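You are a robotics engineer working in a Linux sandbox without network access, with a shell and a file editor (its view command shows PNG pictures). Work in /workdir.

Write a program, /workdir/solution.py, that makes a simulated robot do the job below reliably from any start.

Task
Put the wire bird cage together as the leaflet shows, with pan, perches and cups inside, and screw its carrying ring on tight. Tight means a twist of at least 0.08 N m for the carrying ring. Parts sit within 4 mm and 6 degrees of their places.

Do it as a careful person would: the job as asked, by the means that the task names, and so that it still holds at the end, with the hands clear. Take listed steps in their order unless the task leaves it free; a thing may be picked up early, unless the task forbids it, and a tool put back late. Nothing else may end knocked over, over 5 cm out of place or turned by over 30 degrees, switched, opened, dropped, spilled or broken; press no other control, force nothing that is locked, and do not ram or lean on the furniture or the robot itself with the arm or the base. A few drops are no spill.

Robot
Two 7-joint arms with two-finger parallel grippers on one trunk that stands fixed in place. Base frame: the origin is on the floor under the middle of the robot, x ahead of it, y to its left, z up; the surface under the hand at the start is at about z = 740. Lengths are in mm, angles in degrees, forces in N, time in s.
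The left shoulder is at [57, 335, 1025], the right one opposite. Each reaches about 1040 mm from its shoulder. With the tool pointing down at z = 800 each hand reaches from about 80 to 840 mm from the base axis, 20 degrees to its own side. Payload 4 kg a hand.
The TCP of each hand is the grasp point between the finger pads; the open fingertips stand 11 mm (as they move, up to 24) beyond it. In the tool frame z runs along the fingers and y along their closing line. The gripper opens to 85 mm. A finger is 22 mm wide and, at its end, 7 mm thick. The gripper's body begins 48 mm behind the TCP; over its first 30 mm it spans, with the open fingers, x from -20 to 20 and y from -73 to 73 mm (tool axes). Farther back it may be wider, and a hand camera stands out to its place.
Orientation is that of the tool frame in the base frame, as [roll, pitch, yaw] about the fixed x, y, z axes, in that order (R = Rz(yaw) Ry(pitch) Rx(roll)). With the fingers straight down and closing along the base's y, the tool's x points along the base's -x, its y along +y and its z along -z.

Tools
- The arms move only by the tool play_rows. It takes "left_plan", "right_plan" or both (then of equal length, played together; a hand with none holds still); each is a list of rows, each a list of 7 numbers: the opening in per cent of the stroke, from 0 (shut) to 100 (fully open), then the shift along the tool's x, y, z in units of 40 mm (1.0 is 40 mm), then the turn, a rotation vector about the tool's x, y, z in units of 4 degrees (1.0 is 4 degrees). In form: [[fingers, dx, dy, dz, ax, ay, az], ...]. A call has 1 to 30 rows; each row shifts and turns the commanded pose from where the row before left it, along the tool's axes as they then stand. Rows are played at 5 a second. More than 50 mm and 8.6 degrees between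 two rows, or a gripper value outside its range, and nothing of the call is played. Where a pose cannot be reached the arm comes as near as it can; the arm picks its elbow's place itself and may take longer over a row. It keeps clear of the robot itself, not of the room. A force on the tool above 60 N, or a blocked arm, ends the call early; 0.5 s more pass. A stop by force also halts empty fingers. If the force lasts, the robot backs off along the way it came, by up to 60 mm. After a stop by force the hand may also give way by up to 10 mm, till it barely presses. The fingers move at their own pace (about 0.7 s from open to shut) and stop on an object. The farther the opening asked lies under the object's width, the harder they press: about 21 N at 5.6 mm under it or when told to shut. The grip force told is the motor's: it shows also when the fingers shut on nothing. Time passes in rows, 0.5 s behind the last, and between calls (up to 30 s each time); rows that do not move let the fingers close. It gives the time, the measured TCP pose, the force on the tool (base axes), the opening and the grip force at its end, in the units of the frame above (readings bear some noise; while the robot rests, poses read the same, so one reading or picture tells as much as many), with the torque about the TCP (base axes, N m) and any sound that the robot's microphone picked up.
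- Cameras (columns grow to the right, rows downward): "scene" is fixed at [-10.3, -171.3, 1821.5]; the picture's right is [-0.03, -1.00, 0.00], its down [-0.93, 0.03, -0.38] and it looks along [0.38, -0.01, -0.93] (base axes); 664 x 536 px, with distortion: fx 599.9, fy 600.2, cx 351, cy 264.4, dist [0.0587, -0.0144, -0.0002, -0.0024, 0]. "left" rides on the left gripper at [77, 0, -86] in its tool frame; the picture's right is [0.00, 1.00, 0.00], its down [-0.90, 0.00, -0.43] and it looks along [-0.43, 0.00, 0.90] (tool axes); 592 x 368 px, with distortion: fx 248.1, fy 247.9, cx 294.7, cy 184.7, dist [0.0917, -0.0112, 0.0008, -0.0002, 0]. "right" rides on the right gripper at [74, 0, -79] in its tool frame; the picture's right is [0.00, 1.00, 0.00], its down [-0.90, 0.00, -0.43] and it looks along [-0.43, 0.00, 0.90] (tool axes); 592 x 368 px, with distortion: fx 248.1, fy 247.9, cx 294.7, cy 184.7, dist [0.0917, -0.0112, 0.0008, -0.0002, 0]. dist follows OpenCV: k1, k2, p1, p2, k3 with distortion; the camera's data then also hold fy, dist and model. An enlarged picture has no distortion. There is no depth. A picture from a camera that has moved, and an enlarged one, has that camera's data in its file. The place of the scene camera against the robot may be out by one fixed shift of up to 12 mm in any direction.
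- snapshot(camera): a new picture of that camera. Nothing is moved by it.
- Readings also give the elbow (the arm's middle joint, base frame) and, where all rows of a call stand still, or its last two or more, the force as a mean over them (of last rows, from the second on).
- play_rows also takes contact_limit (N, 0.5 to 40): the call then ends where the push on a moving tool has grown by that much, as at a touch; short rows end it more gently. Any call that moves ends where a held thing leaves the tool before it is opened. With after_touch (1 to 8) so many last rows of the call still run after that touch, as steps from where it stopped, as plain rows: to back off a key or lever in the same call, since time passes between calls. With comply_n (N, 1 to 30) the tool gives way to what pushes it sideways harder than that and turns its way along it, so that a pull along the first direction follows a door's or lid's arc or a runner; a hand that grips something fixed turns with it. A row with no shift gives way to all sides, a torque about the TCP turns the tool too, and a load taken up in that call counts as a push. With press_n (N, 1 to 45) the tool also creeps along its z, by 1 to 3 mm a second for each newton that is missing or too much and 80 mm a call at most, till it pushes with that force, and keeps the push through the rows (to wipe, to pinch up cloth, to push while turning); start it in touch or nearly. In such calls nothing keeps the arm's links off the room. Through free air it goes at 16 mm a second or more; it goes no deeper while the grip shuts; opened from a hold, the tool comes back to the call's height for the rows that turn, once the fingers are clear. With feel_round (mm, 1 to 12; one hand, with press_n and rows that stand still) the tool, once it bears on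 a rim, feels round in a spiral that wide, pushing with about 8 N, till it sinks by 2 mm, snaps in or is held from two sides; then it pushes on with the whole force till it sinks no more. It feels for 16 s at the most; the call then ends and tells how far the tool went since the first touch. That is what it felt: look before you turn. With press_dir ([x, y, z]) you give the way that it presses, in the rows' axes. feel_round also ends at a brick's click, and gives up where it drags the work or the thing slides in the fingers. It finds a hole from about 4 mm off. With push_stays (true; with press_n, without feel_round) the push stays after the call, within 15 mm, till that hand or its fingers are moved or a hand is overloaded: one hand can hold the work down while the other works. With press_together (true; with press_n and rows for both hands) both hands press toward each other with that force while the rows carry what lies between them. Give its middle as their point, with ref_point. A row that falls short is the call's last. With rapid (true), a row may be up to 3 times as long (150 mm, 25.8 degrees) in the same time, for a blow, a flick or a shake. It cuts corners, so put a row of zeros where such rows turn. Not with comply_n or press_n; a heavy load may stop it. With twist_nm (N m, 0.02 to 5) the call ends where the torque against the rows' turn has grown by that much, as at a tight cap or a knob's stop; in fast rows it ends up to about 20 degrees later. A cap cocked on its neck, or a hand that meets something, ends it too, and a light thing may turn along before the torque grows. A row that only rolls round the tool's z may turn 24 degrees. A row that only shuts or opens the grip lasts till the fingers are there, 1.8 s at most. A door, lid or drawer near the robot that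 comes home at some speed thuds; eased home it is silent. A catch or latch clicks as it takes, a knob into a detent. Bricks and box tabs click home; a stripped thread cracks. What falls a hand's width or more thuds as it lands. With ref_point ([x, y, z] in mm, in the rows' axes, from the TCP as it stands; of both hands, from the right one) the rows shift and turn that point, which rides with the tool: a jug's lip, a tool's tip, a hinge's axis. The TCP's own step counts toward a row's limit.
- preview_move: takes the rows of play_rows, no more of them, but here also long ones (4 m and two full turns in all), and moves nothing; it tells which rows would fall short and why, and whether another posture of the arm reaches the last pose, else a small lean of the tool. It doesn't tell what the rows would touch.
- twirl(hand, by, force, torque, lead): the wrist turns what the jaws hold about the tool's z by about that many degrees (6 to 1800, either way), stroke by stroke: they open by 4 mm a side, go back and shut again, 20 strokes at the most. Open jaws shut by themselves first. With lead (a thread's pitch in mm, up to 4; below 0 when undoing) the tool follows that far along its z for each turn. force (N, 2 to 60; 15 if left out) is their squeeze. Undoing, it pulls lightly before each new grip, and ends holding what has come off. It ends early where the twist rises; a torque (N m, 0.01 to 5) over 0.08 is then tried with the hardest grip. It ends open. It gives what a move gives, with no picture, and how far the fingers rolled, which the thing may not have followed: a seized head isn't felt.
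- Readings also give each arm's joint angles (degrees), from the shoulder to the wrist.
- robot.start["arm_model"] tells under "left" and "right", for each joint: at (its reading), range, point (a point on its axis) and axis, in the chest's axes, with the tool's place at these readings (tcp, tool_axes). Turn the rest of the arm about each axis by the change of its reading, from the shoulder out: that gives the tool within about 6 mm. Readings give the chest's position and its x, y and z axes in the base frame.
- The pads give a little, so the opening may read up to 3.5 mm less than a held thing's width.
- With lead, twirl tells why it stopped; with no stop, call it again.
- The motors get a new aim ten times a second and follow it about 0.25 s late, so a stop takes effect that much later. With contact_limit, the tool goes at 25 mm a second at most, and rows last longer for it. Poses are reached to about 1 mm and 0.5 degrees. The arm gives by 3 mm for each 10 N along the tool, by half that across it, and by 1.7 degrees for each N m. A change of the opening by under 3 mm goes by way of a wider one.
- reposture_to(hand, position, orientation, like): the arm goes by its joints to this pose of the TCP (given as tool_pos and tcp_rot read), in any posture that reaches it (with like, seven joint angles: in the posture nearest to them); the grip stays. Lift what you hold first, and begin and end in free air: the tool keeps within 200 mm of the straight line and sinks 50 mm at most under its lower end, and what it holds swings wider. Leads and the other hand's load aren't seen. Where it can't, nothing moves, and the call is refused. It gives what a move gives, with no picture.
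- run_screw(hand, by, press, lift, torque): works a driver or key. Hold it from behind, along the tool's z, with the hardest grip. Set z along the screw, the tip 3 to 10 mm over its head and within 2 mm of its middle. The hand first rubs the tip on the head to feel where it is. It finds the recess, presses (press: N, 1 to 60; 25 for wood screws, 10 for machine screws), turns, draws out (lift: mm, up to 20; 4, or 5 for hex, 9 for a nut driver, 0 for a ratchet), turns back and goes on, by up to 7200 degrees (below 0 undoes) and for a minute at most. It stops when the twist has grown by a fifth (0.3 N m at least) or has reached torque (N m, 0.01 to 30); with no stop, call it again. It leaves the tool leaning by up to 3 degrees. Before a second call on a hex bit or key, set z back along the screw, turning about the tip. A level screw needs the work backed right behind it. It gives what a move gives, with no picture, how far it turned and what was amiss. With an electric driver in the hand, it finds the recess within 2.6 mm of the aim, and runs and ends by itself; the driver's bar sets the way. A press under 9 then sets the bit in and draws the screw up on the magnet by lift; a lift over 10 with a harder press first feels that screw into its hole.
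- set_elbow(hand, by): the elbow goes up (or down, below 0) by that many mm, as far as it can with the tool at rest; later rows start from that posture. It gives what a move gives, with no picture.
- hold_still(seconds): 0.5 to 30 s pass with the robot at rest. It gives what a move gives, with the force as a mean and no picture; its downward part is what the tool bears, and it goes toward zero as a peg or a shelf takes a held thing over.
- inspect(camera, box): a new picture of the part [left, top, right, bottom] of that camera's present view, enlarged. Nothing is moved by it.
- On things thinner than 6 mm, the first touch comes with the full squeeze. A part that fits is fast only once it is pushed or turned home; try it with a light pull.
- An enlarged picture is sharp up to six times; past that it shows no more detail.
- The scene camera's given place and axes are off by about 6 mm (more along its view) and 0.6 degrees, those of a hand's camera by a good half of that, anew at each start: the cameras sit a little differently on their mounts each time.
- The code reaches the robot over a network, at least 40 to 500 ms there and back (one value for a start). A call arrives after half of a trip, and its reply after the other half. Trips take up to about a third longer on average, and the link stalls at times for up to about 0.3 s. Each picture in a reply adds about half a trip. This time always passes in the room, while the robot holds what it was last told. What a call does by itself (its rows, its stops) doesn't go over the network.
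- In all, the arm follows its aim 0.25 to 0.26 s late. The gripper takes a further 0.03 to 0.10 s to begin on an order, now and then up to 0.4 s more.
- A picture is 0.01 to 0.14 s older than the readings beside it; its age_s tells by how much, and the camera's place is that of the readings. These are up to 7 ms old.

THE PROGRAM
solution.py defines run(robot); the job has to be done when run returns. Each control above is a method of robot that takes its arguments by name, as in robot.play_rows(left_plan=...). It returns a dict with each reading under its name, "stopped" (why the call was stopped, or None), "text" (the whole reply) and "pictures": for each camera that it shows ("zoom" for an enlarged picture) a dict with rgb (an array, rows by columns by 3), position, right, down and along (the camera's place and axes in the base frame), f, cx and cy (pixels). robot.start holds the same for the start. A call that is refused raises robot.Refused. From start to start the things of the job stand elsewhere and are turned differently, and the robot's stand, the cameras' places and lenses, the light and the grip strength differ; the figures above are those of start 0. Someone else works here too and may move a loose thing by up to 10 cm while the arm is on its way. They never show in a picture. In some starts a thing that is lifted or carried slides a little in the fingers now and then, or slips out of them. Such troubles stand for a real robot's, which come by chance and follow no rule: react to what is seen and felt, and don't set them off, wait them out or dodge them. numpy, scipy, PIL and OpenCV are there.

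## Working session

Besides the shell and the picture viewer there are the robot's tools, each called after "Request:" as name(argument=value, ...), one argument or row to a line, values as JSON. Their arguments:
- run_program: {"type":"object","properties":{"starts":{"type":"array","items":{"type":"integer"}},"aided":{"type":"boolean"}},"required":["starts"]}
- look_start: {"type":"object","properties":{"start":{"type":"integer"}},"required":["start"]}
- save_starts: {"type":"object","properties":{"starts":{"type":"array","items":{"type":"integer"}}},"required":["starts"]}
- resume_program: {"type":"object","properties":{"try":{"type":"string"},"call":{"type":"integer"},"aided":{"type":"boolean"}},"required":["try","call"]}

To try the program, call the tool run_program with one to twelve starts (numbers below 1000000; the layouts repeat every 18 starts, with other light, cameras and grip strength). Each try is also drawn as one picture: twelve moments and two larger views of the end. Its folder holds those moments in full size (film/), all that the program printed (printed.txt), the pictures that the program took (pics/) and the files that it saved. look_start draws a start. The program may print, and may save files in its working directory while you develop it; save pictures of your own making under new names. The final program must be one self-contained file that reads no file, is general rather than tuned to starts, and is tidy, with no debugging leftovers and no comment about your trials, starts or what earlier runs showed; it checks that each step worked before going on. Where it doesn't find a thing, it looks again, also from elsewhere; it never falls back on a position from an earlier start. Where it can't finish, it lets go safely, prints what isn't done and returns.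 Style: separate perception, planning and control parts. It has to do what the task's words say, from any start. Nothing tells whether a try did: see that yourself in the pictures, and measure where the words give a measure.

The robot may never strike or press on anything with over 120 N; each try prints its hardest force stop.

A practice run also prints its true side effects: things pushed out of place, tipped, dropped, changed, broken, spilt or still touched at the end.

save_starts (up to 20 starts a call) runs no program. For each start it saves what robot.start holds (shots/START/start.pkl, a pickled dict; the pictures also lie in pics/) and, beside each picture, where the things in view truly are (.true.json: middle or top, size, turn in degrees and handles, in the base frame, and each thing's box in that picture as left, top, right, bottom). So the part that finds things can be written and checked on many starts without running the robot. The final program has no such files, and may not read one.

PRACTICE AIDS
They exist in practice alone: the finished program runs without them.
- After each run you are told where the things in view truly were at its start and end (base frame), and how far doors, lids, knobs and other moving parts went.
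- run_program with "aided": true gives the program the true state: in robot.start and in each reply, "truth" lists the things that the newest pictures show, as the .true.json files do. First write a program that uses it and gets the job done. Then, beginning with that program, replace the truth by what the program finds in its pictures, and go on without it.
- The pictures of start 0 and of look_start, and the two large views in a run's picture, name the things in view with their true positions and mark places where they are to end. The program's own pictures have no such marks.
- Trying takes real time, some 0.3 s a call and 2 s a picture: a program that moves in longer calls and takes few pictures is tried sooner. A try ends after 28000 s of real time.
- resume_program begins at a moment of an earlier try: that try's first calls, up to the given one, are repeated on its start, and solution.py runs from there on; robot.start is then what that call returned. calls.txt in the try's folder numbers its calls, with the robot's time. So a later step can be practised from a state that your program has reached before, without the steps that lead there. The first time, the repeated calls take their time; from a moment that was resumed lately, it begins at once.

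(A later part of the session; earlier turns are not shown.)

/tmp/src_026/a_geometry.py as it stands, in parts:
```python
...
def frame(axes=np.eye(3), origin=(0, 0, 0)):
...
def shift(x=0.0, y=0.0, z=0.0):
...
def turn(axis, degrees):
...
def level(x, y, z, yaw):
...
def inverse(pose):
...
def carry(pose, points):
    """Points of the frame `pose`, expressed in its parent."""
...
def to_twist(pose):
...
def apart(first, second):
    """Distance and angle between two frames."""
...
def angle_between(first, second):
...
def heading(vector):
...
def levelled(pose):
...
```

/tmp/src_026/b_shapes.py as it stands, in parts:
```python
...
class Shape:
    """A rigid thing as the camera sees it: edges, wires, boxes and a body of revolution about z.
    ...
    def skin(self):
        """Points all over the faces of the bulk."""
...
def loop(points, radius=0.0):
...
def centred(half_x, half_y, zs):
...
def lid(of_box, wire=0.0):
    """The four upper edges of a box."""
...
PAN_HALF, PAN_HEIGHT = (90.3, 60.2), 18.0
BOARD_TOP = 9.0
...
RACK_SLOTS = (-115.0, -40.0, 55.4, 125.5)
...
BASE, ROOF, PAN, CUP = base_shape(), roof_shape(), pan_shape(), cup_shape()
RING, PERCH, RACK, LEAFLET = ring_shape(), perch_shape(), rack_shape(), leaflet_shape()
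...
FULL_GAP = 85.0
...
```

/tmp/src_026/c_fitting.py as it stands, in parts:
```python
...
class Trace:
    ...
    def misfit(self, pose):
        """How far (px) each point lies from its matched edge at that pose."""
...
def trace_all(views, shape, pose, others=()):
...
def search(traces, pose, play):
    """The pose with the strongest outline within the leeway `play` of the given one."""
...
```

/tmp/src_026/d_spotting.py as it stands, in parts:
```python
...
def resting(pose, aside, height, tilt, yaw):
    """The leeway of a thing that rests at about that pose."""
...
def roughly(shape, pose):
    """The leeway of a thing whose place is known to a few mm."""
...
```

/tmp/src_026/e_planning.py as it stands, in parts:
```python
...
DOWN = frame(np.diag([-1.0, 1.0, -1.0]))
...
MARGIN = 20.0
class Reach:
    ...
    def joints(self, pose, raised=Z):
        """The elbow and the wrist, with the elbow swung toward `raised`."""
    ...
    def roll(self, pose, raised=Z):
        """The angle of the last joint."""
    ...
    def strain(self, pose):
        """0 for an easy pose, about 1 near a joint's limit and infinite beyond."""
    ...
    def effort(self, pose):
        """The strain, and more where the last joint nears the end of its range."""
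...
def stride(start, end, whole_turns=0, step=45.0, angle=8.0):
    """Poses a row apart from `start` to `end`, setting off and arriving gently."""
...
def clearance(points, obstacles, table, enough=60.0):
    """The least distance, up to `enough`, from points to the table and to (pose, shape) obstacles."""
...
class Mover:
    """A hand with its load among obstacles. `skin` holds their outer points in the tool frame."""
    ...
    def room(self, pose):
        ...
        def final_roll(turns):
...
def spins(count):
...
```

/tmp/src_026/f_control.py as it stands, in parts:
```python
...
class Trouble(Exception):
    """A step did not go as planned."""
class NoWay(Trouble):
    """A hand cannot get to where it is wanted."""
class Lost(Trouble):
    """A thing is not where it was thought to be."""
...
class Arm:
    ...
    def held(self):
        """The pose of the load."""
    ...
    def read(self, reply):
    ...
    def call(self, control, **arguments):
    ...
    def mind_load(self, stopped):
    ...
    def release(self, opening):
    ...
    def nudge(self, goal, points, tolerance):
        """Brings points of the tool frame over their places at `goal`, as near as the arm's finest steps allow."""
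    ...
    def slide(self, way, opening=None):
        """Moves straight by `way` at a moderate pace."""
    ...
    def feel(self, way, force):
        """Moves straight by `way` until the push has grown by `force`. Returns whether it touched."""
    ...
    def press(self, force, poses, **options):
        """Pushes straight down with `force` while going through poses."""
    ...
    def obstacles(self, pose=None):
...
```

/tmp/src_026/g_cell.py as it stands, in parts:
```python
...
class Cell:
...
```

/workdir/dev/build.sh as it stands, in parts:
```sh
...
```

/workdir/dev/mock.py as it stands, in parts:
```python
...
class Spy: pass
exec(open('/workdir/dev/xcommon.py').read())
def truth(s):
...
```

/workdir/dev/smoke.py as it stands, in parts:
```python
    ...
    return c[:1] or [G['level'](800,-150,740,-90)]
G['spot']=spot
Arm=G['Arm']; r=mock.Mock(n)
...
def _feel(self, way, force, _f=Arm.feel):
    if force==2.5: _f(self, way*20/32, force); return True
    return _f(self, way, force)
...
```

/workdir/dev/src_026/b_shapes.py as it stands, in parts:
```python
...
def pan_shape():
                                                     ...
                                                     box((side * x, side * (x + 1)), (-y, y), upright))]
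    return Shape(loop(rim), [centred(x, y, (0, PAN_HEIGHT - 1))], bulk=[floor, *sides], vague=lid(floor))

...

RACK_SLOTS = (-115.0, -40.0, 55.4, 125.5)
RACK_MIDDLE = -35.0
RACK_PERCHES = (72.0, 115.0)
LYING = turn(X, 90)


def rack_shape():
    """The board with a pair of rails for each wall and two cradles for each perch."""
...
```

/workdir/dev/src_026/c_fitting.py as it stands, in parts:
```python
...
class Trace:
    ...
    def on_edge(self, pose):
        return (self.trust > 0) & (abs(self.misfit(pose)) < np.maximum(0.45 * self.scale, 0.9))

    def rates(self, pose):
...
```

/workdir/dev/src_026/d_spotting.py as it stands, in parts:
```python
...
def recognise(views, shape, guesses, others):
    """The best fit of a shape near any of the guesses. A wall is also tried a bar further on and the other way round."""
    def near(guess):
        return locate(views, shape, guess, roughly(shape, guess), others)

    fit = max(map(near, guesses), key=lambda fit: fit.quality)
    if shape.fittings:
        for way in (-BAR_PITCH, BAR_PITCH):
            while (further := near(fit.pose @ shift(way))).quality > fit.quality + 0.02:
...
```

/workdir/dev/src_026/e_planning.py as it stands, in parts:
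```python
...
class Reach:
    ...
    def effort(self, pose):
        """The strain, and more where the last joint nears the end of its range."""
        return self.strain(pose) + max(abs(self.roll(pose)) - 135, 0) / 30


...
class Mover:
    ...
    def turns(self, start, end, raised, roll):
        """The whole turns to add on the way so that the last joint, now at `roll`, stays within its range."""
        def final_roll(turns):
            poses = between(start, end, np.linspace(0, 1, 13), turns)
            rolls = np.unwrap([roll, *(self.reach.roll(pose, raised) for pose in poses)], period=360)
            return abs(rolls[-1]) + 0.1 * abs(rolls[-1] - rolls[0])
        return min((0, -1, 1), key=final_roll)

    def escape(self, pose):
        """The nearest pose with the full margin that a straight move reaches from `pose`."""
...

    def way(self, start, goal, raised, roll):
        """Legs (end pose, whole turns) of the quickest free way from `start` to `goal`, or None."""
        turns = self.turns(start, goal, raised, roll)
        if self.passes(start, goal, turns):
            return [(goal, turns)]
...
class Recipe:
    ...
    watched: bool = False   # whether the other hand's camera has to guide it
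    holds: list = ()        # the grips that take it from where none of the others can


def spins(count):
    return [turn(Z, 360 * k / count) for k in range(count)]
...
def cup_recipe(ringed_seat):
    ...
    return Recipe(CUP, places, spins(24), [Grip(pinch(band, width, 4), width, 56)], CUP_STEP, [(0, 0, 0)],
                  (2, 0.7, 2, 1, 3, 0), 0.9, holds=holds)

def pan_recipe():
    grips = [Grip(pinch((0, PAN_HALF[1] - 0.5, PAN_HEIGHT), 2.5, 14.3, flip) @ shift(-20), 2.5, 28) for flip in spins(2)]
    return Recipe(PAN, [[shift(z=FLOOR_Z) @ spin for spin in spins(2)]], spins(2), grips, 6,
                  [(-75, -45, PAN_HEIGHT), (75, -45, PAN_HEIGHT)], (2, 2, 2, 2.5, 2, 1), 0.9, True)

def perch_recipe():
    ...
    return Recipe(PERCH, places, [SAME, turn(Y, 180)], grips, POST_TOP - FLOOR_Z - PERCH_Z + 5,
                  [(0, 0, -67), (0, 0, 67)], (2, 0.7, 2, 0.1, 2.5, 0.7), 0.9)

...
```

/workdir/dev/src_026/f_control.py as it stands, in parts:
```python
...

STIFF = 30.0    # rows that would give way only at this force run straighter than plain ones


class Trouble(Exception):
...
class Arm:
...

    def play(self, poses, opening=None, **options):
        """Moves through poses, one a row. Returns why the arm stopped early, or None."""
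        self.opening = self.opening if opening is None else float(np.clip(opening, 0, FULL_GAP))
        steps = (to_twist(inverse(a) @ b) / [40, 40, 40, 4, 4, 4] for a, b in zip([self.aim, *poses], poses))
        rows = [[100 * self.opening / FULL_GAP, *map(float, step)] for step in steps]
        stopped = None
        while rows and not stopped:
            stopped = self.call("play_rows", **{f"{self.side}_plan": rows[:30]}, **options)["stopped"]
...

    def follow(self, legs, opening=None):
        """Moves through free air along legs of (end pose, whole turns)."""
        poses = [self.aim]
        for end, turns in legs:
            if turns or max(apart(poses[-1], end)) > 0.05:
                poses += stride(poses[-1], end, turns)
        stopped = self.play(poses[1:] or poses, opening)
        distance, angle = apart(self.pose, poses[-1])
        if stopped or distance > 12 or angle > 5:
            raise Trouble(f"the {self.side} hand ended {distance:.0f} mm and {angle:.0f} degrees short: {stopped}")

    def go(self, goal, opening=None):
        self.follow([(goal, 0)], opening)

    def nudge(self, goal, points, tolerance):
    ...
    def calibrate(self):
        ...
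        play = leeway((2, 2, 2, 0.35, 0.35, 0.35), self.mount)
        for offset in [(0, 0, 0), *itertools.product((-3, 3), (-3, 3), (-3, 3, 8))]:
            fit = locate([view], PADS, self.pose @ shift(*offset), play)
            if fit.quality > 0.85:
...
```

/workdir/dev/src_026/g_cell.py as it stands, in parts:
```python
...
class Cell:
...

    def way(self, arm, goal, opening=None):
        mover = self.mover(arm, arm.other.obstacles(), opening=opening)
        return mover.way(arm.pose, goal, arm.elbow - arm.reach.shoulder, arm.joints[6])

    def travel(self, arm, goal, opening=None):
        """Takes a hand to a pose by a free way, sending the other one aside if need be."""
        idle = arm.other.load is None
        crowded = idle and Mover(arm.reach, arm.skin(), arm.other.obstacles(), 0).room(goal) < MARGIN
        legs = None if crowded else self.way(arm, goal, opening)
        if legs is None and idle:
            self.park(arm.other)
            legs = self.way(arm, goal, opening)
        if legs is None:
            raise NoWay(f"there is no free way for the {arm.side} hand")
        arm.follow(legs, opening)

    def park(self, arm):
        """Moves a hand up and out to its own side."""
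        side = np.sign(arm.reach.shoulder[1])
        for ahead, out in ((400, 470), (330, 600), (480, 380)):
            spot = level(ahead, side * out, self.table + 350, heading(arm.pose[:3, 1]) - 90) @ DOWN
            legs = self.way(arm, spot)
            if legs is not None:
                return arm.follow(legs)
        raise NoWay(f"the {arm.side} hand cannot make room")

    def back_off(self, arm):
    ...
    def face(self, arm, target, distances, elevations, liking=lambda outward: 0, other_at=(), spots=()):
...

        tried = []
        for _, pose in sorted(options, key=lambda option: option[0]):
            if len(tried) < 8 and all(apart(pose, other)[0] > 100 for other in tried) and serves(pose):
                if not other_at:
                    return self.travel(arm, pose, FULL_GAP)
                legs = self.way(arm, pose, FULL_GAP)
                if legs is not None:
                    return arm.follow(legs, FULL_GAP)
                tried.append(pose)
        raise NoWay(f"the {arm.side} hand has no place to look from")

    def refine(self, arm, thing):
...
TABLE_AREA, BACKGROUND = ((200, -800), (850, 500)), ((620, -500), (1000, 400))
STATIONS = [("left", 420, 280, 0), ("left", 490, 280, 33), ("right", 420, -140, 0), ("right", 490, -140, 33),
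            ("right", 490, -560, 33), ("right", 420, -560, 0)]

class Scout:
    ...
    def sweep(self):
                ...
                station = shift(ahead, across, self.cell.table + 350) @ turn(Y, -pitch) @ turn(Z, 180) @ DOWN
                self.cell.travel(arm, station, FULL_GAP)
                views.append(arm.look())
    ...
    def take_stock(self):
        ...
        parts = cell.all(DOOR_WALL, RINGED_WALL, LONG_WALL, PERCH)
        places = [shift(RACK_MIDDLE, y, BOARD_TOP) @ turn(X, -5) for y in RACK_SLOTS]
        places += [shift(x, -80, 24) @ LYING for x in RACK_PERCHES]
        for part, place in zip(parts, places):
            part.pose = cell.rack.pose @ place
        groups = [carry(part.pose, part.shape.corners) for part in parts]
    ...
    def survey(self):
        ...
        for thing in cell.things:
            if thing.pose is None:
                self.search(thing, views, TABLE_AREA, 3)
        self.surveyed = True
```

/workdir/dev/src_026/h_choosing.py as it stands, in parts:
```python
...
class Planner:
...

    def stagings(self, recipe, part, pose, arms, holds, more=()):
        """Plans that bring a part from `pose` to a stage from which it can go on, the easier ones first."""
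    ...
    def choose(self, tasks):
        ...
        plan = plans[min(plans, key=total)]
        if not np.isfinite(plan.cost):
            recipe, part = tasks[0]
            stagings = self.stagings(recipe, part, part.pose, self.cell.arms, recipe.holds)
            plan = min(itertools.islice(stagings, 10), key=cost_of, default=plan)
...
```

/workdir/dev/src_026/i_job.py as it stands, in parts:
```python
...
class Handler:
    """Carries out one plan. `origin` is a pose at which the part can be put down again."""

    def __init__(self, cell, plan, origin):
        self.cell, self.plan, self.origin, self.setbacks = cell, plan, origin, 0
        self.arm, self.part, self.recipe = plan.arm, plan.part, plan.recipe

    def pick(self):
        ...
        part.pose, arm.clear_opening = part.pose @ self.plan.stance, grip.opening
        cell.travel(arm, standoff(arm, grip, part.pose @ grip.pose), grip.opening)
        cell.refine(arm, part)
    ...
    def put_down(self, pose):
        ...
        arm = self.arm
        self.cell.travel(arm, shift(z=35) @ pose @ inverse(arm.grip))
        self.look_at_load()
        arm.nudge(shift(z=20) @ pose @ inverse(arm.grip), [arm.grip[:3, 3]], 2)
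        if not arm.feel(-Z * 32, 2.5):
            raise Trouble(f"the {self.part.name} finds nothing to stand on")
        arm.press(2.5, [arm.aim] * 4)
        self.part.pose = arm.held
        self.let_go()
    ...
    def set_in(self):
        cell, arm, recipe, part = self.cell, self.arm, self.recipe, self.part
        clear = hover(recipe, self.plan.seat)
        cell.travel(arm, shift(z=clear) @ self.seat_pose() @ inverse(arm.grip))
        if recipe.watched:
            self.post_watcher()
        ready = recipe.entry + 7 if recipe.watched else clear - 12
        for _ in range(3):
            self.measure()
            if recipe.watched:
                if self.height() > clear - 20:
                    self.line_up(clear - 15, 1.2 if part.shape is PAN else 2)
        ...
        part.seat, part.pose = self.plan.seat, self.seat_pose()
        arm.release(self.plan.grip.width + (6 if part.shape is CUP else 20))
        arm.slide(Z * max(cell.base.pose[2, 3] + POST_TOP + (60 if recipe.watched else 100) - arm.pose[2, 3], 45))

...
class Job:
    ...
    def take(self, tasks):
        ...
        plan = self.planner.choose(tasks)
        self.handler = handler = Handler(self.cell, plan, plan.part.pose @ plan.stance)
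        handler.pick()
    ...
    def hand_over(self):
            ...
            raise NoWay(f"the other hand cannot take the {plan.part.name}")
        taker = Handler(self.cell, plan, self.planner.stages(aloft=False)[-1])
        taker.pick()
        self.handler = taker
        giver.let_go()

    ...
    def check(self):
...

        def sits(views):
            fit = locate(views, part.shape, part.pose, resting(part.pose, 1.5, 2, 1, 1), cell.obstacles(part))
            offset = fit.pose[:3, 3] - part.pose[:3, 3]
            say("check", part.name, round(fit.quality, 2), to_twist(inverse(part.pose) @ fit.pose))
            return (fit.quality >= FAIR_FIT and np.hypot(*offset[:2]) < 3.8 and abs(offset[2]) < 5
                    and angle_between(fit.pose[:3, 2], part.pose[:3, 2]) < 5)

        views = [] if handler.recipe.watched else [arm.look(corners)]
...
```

```bash
cd /workdir; cat > /tmp/p.py <<'PYEOF'
import re
def sub(f, old, new, count=1):
    p=f'/workdir/src/{f}.py'; s=open(p).read()
    assert s.count(old)>=1, (f, old)
    assert count==0 or s.count(old)==count, (f, old, s.count(old))
    open(p,'w').write(s.replace(old,new))
PYEOF
cp /tmp/p.py dev/p.py; cat > /tmp/e1.py <<'PYEOF'
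import sys; sys.path.insert(0,'/workdir/dev')
from p import sub
# ---- shapes
sub('b_shapes','''    return Shape(loop(rim), [centred(x, y, (0, PAN_HEIGHT - 1))], bulk=[floor, *sides], vague=lid(floor))''',
'''    return Shape(loop(rim), [floor, *sides], bulk=[floor, *sides], vague=lid(floor))''')
# ---- fitting
sub('c_fitting','''        return (self.trust > 0) & (abs(self.misfit(pose)) < np.maximum(0.45 * self.scale, 0.9))
''','''        """Which points lie on their edges, given that the camera's aim may be a tenth of a degree off."""
        sways = np.radians(list(itertools.product((0, -0.05, 0.05, -0.1, 0.1), repeat=2))) * self.view.focal
        close = (self.trust > 0) & (abs(self.misfit(pose) - sways @ self.across.T) < np.maximum(0.45 * self.scale, 0.9))
        return close[close.sum(1).argmax()]
''')
# ---- spotting
sub('d_spotting','''    """The best fit of a shape near any of the guesses. A wall is also tried a bar further on and the other way round."""
    def near(guess):
        return locate(views, shape, guess, roughly(shape, guess), others)
''','''    """The best fit of a shape near any of the guesses. A wall is also tried a bar further on and the other way round."""
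    def near(guess):
        fit = locate(views, shape, guess, roughly(shape, guess), others)
        unhidden = sum(map(len, fit.traces)) / max(sum(map(len, trace_all(views, shape, fit.pose))), 1)
        fit.quality *= min(unhidden / 0.85, 1)
        return fit
''')
# ---- planning
sub('e_planning','''        """The strain, and more where the last joint nears the end of its range."""
        return self.strain(pose) + max(abs(self.roll(pose)) - 135, 0) / 30
''','''        """The strain, and more where the last joint nears the end of its range or the upper arm stands upright."""
        elbow, wrist = np.subtract(self.joints(pose), self.shoulder)
        forward = 90 - angle_between(elbow, wrist * (1, 1, 0))
        return self.strain(pose) + max(abs(self.roll(pose)) - 135, 0) / 30 + max(12 - forward, 0) / 40
''')
sub('e_planning','''        """The whole turns to add on the way so that the last joint, now at `roll`, stays within its range."""
''','''        """The whole turns that may be added on the way so that the last joint, now at `roll`, stays within its range."""
''')
sub('e_planning','''            return abs(rolls[-1]) + 0.1 * abs(rolls[-1] - rolls[0])
        return min((0, -1, 1), key=final_roll)
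''','''            return abs(rolls[-1]) + 0.1 * abs(rolls[-1] - rolls[0])
        best, second, _ = sorted((0, -1, 1), key=final_roll)
        return [best, second] if final_roll(second) < 250 else [best]
''')
sub('e_planning','''    def way(self, start, goal, raised, roll):
        """Legs (end pose, whole turns) of the quickest free way from `start` to `goal`, or None."""
        turns = self.turns(start, goal, raised, roll)
''','''    def way(self, start, goal, turns):
        """Legs (end pose, whole turns) of the quickest free way from `start` to `goal`, or None."""
''')
sub('e_planning','''    holds: list = ()        # the grips that take it from where none of the others can
''','''    holds: list = ()        # the grips that take it from where none of the others can
    peek: float = 0.0       # how far the hand draws back over the cage to see the part's end against the pan
    release: float = 20.0   # how far the fingers open inside the cage
''')
sub('e_planning','''(2, 0.7, 2, 1, 3, 0), 0.9, holds=holds)''','''(2, 0.7, 2, 1, 3, 0), 0.9, holds=holds, release=6)''')
sub('e_planning','''2.5, 14.3, flip)''','''2.5, 13, flip)''')
sub('e_planning','''(2, 2, 2, 2.5, 2, 1), 0.9, True)''','''(2, 2, 2, 2.5, 2, 1), 0.9, True, release=6)''')
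sub('e_planning','''(2, 0.7, 2, 0.1, 2.5, 0.7), 0.9)''','''(2, 0.7, 2, 0.1, 2.5, 0.7), 0.9, peek=28)''')
# ---- control
sub('f_control','''    def play(self, poses, opening=None, **options):
        """Moves through poses, one a row. Returns why the arm stopped early, or None."""
        self.opening = self.opening if opening is None else float(np.clip(opening, 0, FULL_GAP))
        steps = (to_twist(inverse(a) @ b) / [40, 40, 40, 4, 4, 4] for a, b in zip([self.aim, *poses], poses))
        rows = [[100 * self.opening / FULL_GAP, *map(float, step)] for step in steps]
        stopped = None
''','''    def rows(self, poses):
        steps = (to_twist(inverse(a) @ b) / [40, 40, 40, 4, 4, 4] for a, b in zip([self.aim, *poses], poses))
        return [[100 * self.opening / FULL_GAP, *map(float, step)] for step in steps]

    def play(self, poses, opening=None, **options):
        """Moves through poses, one a row. Returns why the arm stopped early, or None."""
        self.opening = self.opening if opening is None else float(np.clip(opening, 0, FULL_GAP))
        rows, stopped = self.rows(poses), None
''')
sub('f_control','''    def follow(self, legs, opening=None):
        """Moves through free air along legs of (end pose, whole turns)."""
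        poses = [self.aim]
        for end, turns in legs:
            if turns or max(apart(poses[-1], end)) > 0.05:
                poses += stride(poses[-1], end, turns)
        stopped = self.play(poses[1:] or poses, opening)
        distance, angle = apart(self.pose, poses[-1])
        if stopped or distance > 12 or angle > 5:
            raise Trouble(f"the {self.side} hand ended {distance:.0f} mm and {angle:.0f} degrees short: {stopped}")

    def go(self, goal, opening=None):
        self.follow([(goal, 0)], opening)
''','''    def path(self, legs):
        """Poses a row apart along legs of (end pose, whole turns)."""
        poses = [self.aim]
        for end, turns in legs:
            if turns or max(apart(poses[-1], end)) > 0.05:
                poses += stride(poses[-1], end, turns)
        return poses[1:] or poses

    def can_follow(self, path):
        """Whether the joints allow a path from the arm's present posture."""
        rows = self.rows(path[::-1][::1 + len(path) // 30][::-1])
        return "short" not in self.call("preview_move", **{f"{self.side}_plan": rows})["text"]

    def follow(self, path, opening=None):
        """Moves along a path through free air, and raises the elbow where it has sunk on the way."""
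        stopped = self.play(path, opening)
        distance, angle = apart(self.pose, path[-1])
        if stopped or distance > 12 or angle > 5:
            raise Trouble(f"the {self.side} hand ended {distance:.0f} mm and {angle:.0f} degrees short: {stopped}")
        sag = self.reach.joints(self.pose)[0][2] - self.elbow[2]
        if sag > 32:
            self.call("set_elbow", hand=self.side, by=float(sag - 14))

    @property
    def wound(self):
        """Whether the shoulder or the wrist has flipped over, which leaves its joints little range."""
        return abs(self.joints[2]) > 100 or self.joints[5] < 0

    def unwind(self, pose):
        """Goes by the joints to a pose in the arm's plain posture."""
        angles = Rotation.from_matrix(pose[:3, :3]).as_euler("xyz", degrees=True)
        self.call("reposture_to", hand=self.side, position=pose[:3, 3].tolist(), orientation=angles.tolist(),
                  like=PLAIN_POSTURE)
        self.aim = self.pose
        self.mind_load("")
''')
sub('f_control','''STIFF = 30.0    # rows that would give way only at this force run straighter than plain ones
''','''STIFF = 30.0    # rows that would give way only at this force run straighter than plain ones
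PLAIN_POSTURE = [-20, 20, 0, 75, 0, 85, 0]
''')
sub('f_control','''        for offset in [(0, 0, 0), *itertools.product((-3, 3), (-3, 3), (-3, 3, 8))]:
''','''        for offset in sorted(itertools.product((0, -5, 5), (1, -3, 5), (2, -4, 7, 12)), key=np.linalg.norm):
''')
# ---- cell
sub('g_cell','''    def way(self, arm, goal, opening=None):
        mover = self.mover(arm, arm.other.obstacles(), opening=opening)
        return mover.way(arm.pose, goal, arm.elbow - arm.reach.shoulder, arm.joints[6])

    def travel(self, arm, goal, opening=None):
        """Takes a hand to a pose by a free way, sending the other one aside if need be."""
        idle = arm.other.load is None
        crowded = idle and Mover(arm.reach, arm.skin(), arm.other.obstacles(), 0).room(goal) < MARGIN
        legs = None if crowded else self.way(arm, goal, opening)
        if legs is None and idle:
            self.park(arm.other)
            legs = self.way(arm, goal, opening)
        if legs is None:
            raise NoWay(f"there is no free way for the {arm.side} hand")
        arm.follow(legs, opening)

    def park(self, arm):
        """Moves a hand up and out to its own side."""
        side = np.sign(arm.reach.shoulder[1])
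        for ahead, out in ((400, 470), (330, 600), (480, 380)):
            spot = level(ahead, side * out, self.table + 350, heading(arm.pose[:3, 1]) - 90) @ DOWN
            legs = self.way(arm, spot)
            if legs is not None:
                return arm.follow(legs)
        raise NoWay(f"the {arm.side} hand cannot make room")
''','''    def attempt(self, arm, goals, opening=None):
        """Takes a hand to the first of the goals to which there is a free way. Returns whether there was one."""
        mover = self.mover(arm, arm.other.obstacles(), opening=opening)
        for goal in goals:
            for turns in mover.turns(arm.pose, goal, arm.elbow - arm.reach.shoulder, arm.joints[6]):
                legs = mover.way(arm.pose, goal, turns)
                if legs is not None and arm.can_follow(arm.path(legs)):
                    arm.follow(arm.path(legs), opening)
                    return True
        return False

    def travel(self, arm, *goals, opening=None):
        """Takes a hand to one of the goals. Where need be, the other hand makes room or the arm is unwound first."""
        idle = [] if arm.other.load else [arm.other]
        if idle and Mover(arm.reach, arm.skin(), arm.other.obstacles(), 0).room(goals[0]) < MARGIN:
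            self.park(idle.pop())
        if arm.wound and not arm.load:
            self.park(arm)
        hindrances = [*idle, arm]
        while not self.attempt(arm, goals, opening):
            if not hindrances:
                raise NoWay(f"there is no free way for the {arm.side} hand")
            self.park(hindrances.pop(0))

    def park(self, arm):
        """Moves a hand up and out to its own side, and leaves its arm in the plain posture."""
        side, height = np.sign(arm.reach.shoulder[1]), self.table + 400
        spots = [level(ahead, side * out, height, 180) @ DOWN for ahead, out in ((480, 500), (420, 600), (520, 400))]
        parked = max(apart(arm.pose, spots[0])) < 10 or self.attempt(arm, spots)
        if not parked and not self.attempt(arm, [shift(z=max(height - 50 - arm.pose[2, 3], 0)) @ arm.pose]):
            raise NoWay(f"the {arm.side} hand cannot make room")
        if arm.wound or not parked:
            arm.unwind(spots[0])
''')
sub('g_cell','''        tried = []
        for _, pose in sorted(options, key=lambda option: option[0]):
            if len(tried) < 8 and all(apart(pose, other)[0] > 100 for other in tried) and serves(pose):
                if not other_at:
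                    return self.travel(arm, pose, FULL_GAP)
                legs = self.way(arm, pose, FULL_GAP)
                if legs is not None:
                    return arm.follow(legs, FULL_GAP)
                tried.append(pose)
        raise NoWay(f"the {arm.side} hand has no place to look from")
''','''        poses = []
        for _, pose in sorted(options, key=lambda option: option[0]):
            if len(poses) < 5 and all(np.linalg.norm((pose - other)[:3, 3]) > 100 for other in poses) and serves(pose):
                poses.append(pose)
        if not poses:
            raise NoWay(f"the {arm.side} hand has no place to look from")
        self.travel(arm, *poses, opening=FULL_GAP)
''')
sub('g_cell','''STATIONS = [("left", 420, 280, 0), ("left", 490, 280, 33), ("right", 420, -140, 0), ("right", 490, -140, 33),
            ("right", 490, -560, 33), ("right", 420, -560, 0)]''','''STATIONS = [("left", 420, 280, 0), ("left", 540, 280, 33), ("right", 420, -140, 0), ("right", 540, -140, 33),
            ("right", 540, -560, 33), ("right", 420, -560, 0)]''')
sub('g_cell','''self.cell.travel(arm, station, FULL_GAP)''','''self.cell.travel(arm, station, opening=FULL_GAP)''')
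sub('g_cell','''            if thing.pose is None:
                self.search(thing, views, TABLE_AREA, 3)''','''            if thing.pose is None and thing.shape is not PERCH:
                self.search(thing, views, TABLE_AREA, 3)''')
# ---- job
sub('i_job','''cell.travel(arm, standoff(arm, grip, part.pose @ grip.pose), grip.opening)''','''cell.travel(arm, standoff(arm, grip, part.pose @ grip.pose), opening=grip.opening)''')
sub('i_job','''        clear = hover(recipe, self.plan.seat)
        cell.travel(arm, shift(z=clear) @ self.seat_pose() @ inverse(arm.grip))
        if recipe.watched:
            self.post_watcher()
        ready = recipe.entry + 7 if recipe.watched else clear - 12
        for _ in range(3):
            self.measure()
''','''        clear = hover(recipe, self.plan.seat)
        ready = recipe.entry + 7 if recipe.watched else clear - 12
        for attempt in range(3):
            if attempt == 0 or recipe.peek:
                cell.travel(arm, shift(z=clear) @ self.seat_pose() @ inverse(arm.grip) @ shift(-recipe.peek))
            if attempt == 0 and recipe.watched:
                self.post_watcher()
            self.measure()
''')
sub('i_job','''        arm.release(self.plan.grip.width + (6 if part.shape is CUP else 20))
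''','''        arm.slide(1.5 * Z)
        arm.release(self.plan.grip.width + recipe.release)
''')
PYEOF
python3 /tmp/e1.py; grep -n "\.go(\|\.way(" src/*.py; cd dev; python3 - <<'PYEOF'
from mock import *
r=Mock(1); R=r.R['right']; print(R.upper,R.fore,R.hand)
for p in ((480,-500,1140),(420,-600,1140),(520,-400,1140),(420,-140,1090),(420,-560,1090),(350,-300,900),(450,-330,800)):
    T=level(*p,180)@DOWN; e,w=R.joints(T); print(p,R.strain(T),R.effort(T),R.roll(T),angle_between(w-e,T[:3,2]),90-angle_between(e-R.shoulder,(w-R.shoulder)*(1,1,0)))
for p in ((540,-140,1090),(540,-560,1090),(540,-280,1090)):
    T=shift(*p)@turn(Y,-33)@turn(Z,180)@DOWN; e,w=R.joints(T); print(p,R.strain(T),R.effort(T),90-angle_between(e-R.shoulder,(w-R.shoulder)*(1,1,0)))
PYEOF
```

```text
src/g_cell.py:44:                legs = mover.way(arm.pose, goal, turns)
420.7500326797373 314.4033396769188 309.50008077543373
(480, -500, 1140) 0.0 0.0 22.588404981372378 94.91720653976289 19.03190038470227
(420, -600, 1140) 0.0 0.0 37.52458527222373 94.64722448461701 18.40545093325632
(520, -400, 1140) 0.004086850295160394 0.004086850295160394 9.161534012050112 95.84141643227855 21.038894258226634
(420, -140, 1090) 0.0 0.0 -27.38343845350758 83.64006228935541 13.26279435090504
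(420, -560, 1090) 0.0 0.0 33.16515039616323 84.30856044792839 15.278189388692084
(350, -300, 900) 0.006695883754160682 0.046045766569498665 -5.820811599930096 43.22316599591547 10.426004687386481
(450, -330, 800) 0.02974115301274884 0.02974115301274884 0.36076551849183147 31.033506593508047 32.69094696348687
(540, -140, 1090) 0.0 0.07421223664352575 9.03151053425897
(540, -560, 1090) 0.0 0.02053552195588395 11.178579121764642
(540, -280, 1090) 0.0 0.24503785050036023 2.198485979985591
```

```bash
cd /workdir; cat > /tmp/e2.py <<'PYEOF'
import sys; sys.path.insert(0,'/workdir/dev')
from p import sub
sub('g_cell','''("left", 540, 280, 33), ("right", 420, -140, 0), ("right", 540, -140, 33),
            ("right", 540, -560, 33)''','''("left", 570, 240, 33), ("right", 420, -140, 0), ("right", 550, -140, 33),
            ("right", 550, -560, 33)''')
sub('b_shapes','''RACK_SLOTS = (-115.0, -40.0, 55.4, 125.5)
RACK_MIDDLE = -35.0
RACK_PERCHES = (72.0, 115.0)
LYING = turn(X, 90)
''','''RACK_SLOTS = (-115.0, -40.0, 55.4, 125.5)
RACK_MIDDLE = -35.0
RACK_PERCHES = (72.0, 115.0)
LYING = turn(X, 90)
RACK_PLACES = [*(shift(RACK_MIDDLE, y, BOARD_TOP) @ turn(X, -5) for y in RACK_SLOTS),
               *(shift(x, -80, 24) @ LYING for x in RACK_PERCHES)]
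''')
sub('g_cell','''        places = [shift(RACK_MIDDLE, y, BOARD_TOP) @ turn(X, -5) for y in RACK_SLOTS]
        places += [shift(x, -80, 24) @ LYING for x in RACK_PERCHES]
        for part, place in zip(parts, places):
''','''        for part, place in zip(parts, RACK_PLACES):
''')
sub('h_choosing','''    def stagings(self, recipe, part, pose, arms, holds, more=()):''','''    def refuge(self, part, arm):
        """A free place at which an arm can put down a part that it was handed: for a wall, a slot of the rack."""
        cell = self.cell
        slots = [cell.rack.pose @ levelled(place) @ spin for place in RACK_PLACES[:4] for spin in spins(2)]
        others = [(pose, shape) for pose, shape in cell.obstacles(part) if shape is not RACK]
        return min(slots if part.shape.fittings else self.stages(aloft=False),
                   key=lambda pose: min(arm.reach.effort(pose @ inverse(arm.grip)), 5)
                   + 9 * (clearance(carry(pose, part.shape.skin), others, -np.inf) < 10))

    def stagings(self, recipe, part, pose, arms, holds, more=()):''')
sub('h_choosing','''        if not np.isfinite(plan.cost):
            raise NoWay(f"no hand can take the {plan.part.name} to its place")
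''','''        if not np.isfinite(plan.cost):
            raise Lost(plan.part, "lies where no hand can take it to its place")
''')
sub('i_job','''    """Carries out one plan. `origin` is a pose at which the part can be put down again."""

    def __init__(self, cell, plan, origin):
        self.cell, self.plan, self.origin, self.setbacks = cell, plan, origin, 0
''','''    """Carries out one plan. `origin` is a pose at which the part can be put down again."""

    def __init__(self, cell, plan):
        self.cell, self.plan, self.origin, self.setbacks = cell, plan, plan.part.pose @ plan.stance, 0
''')
sub('i_job','''Handler(self.cell, plan, plan.part.pose @ plan.stance)''','''Handler(self.cell, plan)''')
sub('i_job','''        taker = Handler(self.cell, plan, self.planner.stages(aloft=False)[-1])
        taker.pick()
        self.handler = taker
''','''        taker = Handler(self.cell, plan)
        taker.pick()
        self.handler, taker.origin = taker, self.planner.refuge(plan.part, plan.arm)
''')
sub('i_job','''        self.cell.travel(arm, shift(z=35) @ pose @ inverse(arm.grip))
        self.look_at_load()
        arm.nudge(shift(z=20) @ pose @ inverse(arm.grip), [arm.grip[:3, 3]], 2)
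        if not arm.feel(-Z * 32, 2.5):
            raise Trouble(f"the {self.part.name} finds nothing to stand on")
        arm.press(2.5, [arm.aim] * 4)
''','''        self.cell.travel(arm, shift(z=45) @ pose @ inverse(arm.grip))
        self.look_at_load()
        arm.nudge(shift(z=28) @ pose @ inverse(arm.grip), carry(arm.grip, self.recipe.spots), 1)
        if not arm.feel(-Z * 40, 2.5):
            raise Trouble(f"the {self.part.name} finds nothing to stand on")
        if self.part.shape.fittings and arm.held[2, 3] > pose[2, 3] + 15:
            arm.press(4, [arm.aim] * 3, feel_round=4)
        arm.press(2.5, [arm.aim] * 4)
''')
sub('i_job','''        def sits(views):
            fit = locate(views, part.shape, part.pose, resting(part.pose, 1.5, 2, 1, 1), cell.obstacles(part))
            offset = fit.pose[:3, 3] - part.pose[:3, 3]
            say("check", part.name, round(fit.quality, 2), to_twist(inverse(part.pose) @ fit.pose))
            return (fit.quality >= FAIR_FIT and np.hypot(*offset[:2]) < 3.8 and abs(offset[2]) < 5
                    and angle_between(fit.pose[:3, 2], part.pose[:3, 2]) < 5)
''','''        # Nothing but its weight holds the pan, so it has to be measured; the others are either in or out.
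        spread, aside, enough = ((4, 0.5, 0.3, 2), 2.6, 0.75) if part.shape is PAN else ((1.5, 2, 1, 1), 3.8, FAIR_FIT)

        def sits(views):
            fit = locate(views, part.shape, part.pose, resting(part.pose, *spread), cell.obstacles(part))
            offset = fit.pose[:3, 3] - part.pose[:3, 3]
            say("check", part.name, round(fit.quality, 2), to_twist(inverse(part.pose) @ fit.pose))
            return (fit.quality >= enough and np.hypot(*offset[:2]) < aside and abs(offset[2]) < 5
                    and apart(fit.pose, part.pose)[1] < 5)
''')
PYEOF
python3 /tmp/e2.py; cat >> dev/mock.py <<'PYEOF'
def _prev(s,left_plan=None,right_plan=None):
    rows=left_plan or right_plan; assert 1<=len(rows)<=30; s.calls+=1; s.t+=.3
    return dict(text='every row is in reach',stopped=None)
Mock.preview_move=_prev
Mock.set_elbow=lambda s,hand,by: dict(s.d,stopped=None,text='')
def _rep(s,hand,position,orientation,like):
    s.T[hand]=frame(Rotation.from_euler('xyz',orientation,degrees=True).as_matrix(),position)
    return s.play_rows(**{hand+'_plan':[[s.d[hand+'_finger_gap']/.85,0,0,0,0,0,0]]})
Mock.reposture_to=_rep
PYEOF
sed -i 's/way\*20\/32/way*28\/40/' dev/smoke.py dev/t3.py; grep -n "def levelled" -A2 src/a_geometry.py; grep -n levelled src/*; dev/build.sh dev/w.py; time python3 dev/smoke.py 11
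```

```text
81:def levelled(pose):
82-    return level(*pose[:3, 3], heading(pose[:3, 0]))
83-
src/a_geometry.py:81:def levelled(pose):
src/h_choosing.py:107:        slots = [cell.rack.pose @ levelled(place) @ spin for place in RACK_PLACES[:4] for spin in spins(2)]
2167 solution.py
Setback: the base cannot be found.
Setback: the base cannot be found.
Setback: the base cannot be found.
Setback: the base cannot be found.
Setback: the base cannot be found.
Setback: the base cannot be found.
Setback: the base cannot be found.
Setback: the base cannot be found.
Setback: the base cannot be found.
Setback: the base cannot be found.
Giving up because the base cannot be found. Not fitted: door wall, ringed wall, long wall, long wall, perch, perch, roof, pan, cup, cup, carrying ring.
smoke ended 766 calls 1113 s
real	1m4.912s
user	1m4.257s
sys	0m0.493s
```

```bash
cd /workdir; cat > /tmp/e3.py <<'PYEOF'
import sys; sys.path.insert(0,'/workdir/dev')
from p import sub
sub('d_spotting','''        unhidden = sum(map(len, fit.traces)) / max(sum(map(len, trace_all(views, shape, fit.pose))), 1)
        fit.quality *= min(unhidden / 0.85, 1)
''','''        seen, whole = (1 + sum(map(len, traces)) for traces in (fit.traces, trace_all(views, shape, fit.pose)))
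        fit.quality *= min(seen / whole / 0.85, 1)
''')
PYEOF
python3 /tmp/e3.py; sed -i "s/^G\['spot'\]=spot/G['spot']=spot; G['trace_all']=lambda *a: []/" dev/smoke.py; dev/build.sh dev/w.py; time python3 dev/smoke.py 11 & python3 dev/smoke.py 2; wait
cat > /tmp/q2.py <<'PYEOF'
import pickle
rows=pickle.load(open('/tmp/rows.pkl','rb'))
print([(r[0],r[1],r[2],round(float(r[5]),2),round(r[6]/r[7],2)) for r in rows if r[6]/r[7]<0.85 and r[5]>0.6 and r[1]<62])
PYEOF
python3 /tmp/q2.py
```

```text
2167 solution.py
smoke ended 338 calls 449 s
smoke ended 383 calls 550 s
[('55', 50, 'PAN', 1.0, 0.82), ('55', 51, 'BASE', 0.93, 0.68), ('59', 46, 'PERCH', 0.91, 0.49), ('59', 48, 'PERCH', 0.7, 0.56), ('61', 48, 'BASE', 0.98, 0.76)]solution.py:1112: UserWarning: Gimbal lock detected. Setting third angle to zero since it is not possible to uniquely determine all angles.
  reply = getattr(self.robot, control)(**arguments)

real	1m16.434s
user	1m14.564s
sys	0m0.448s
```

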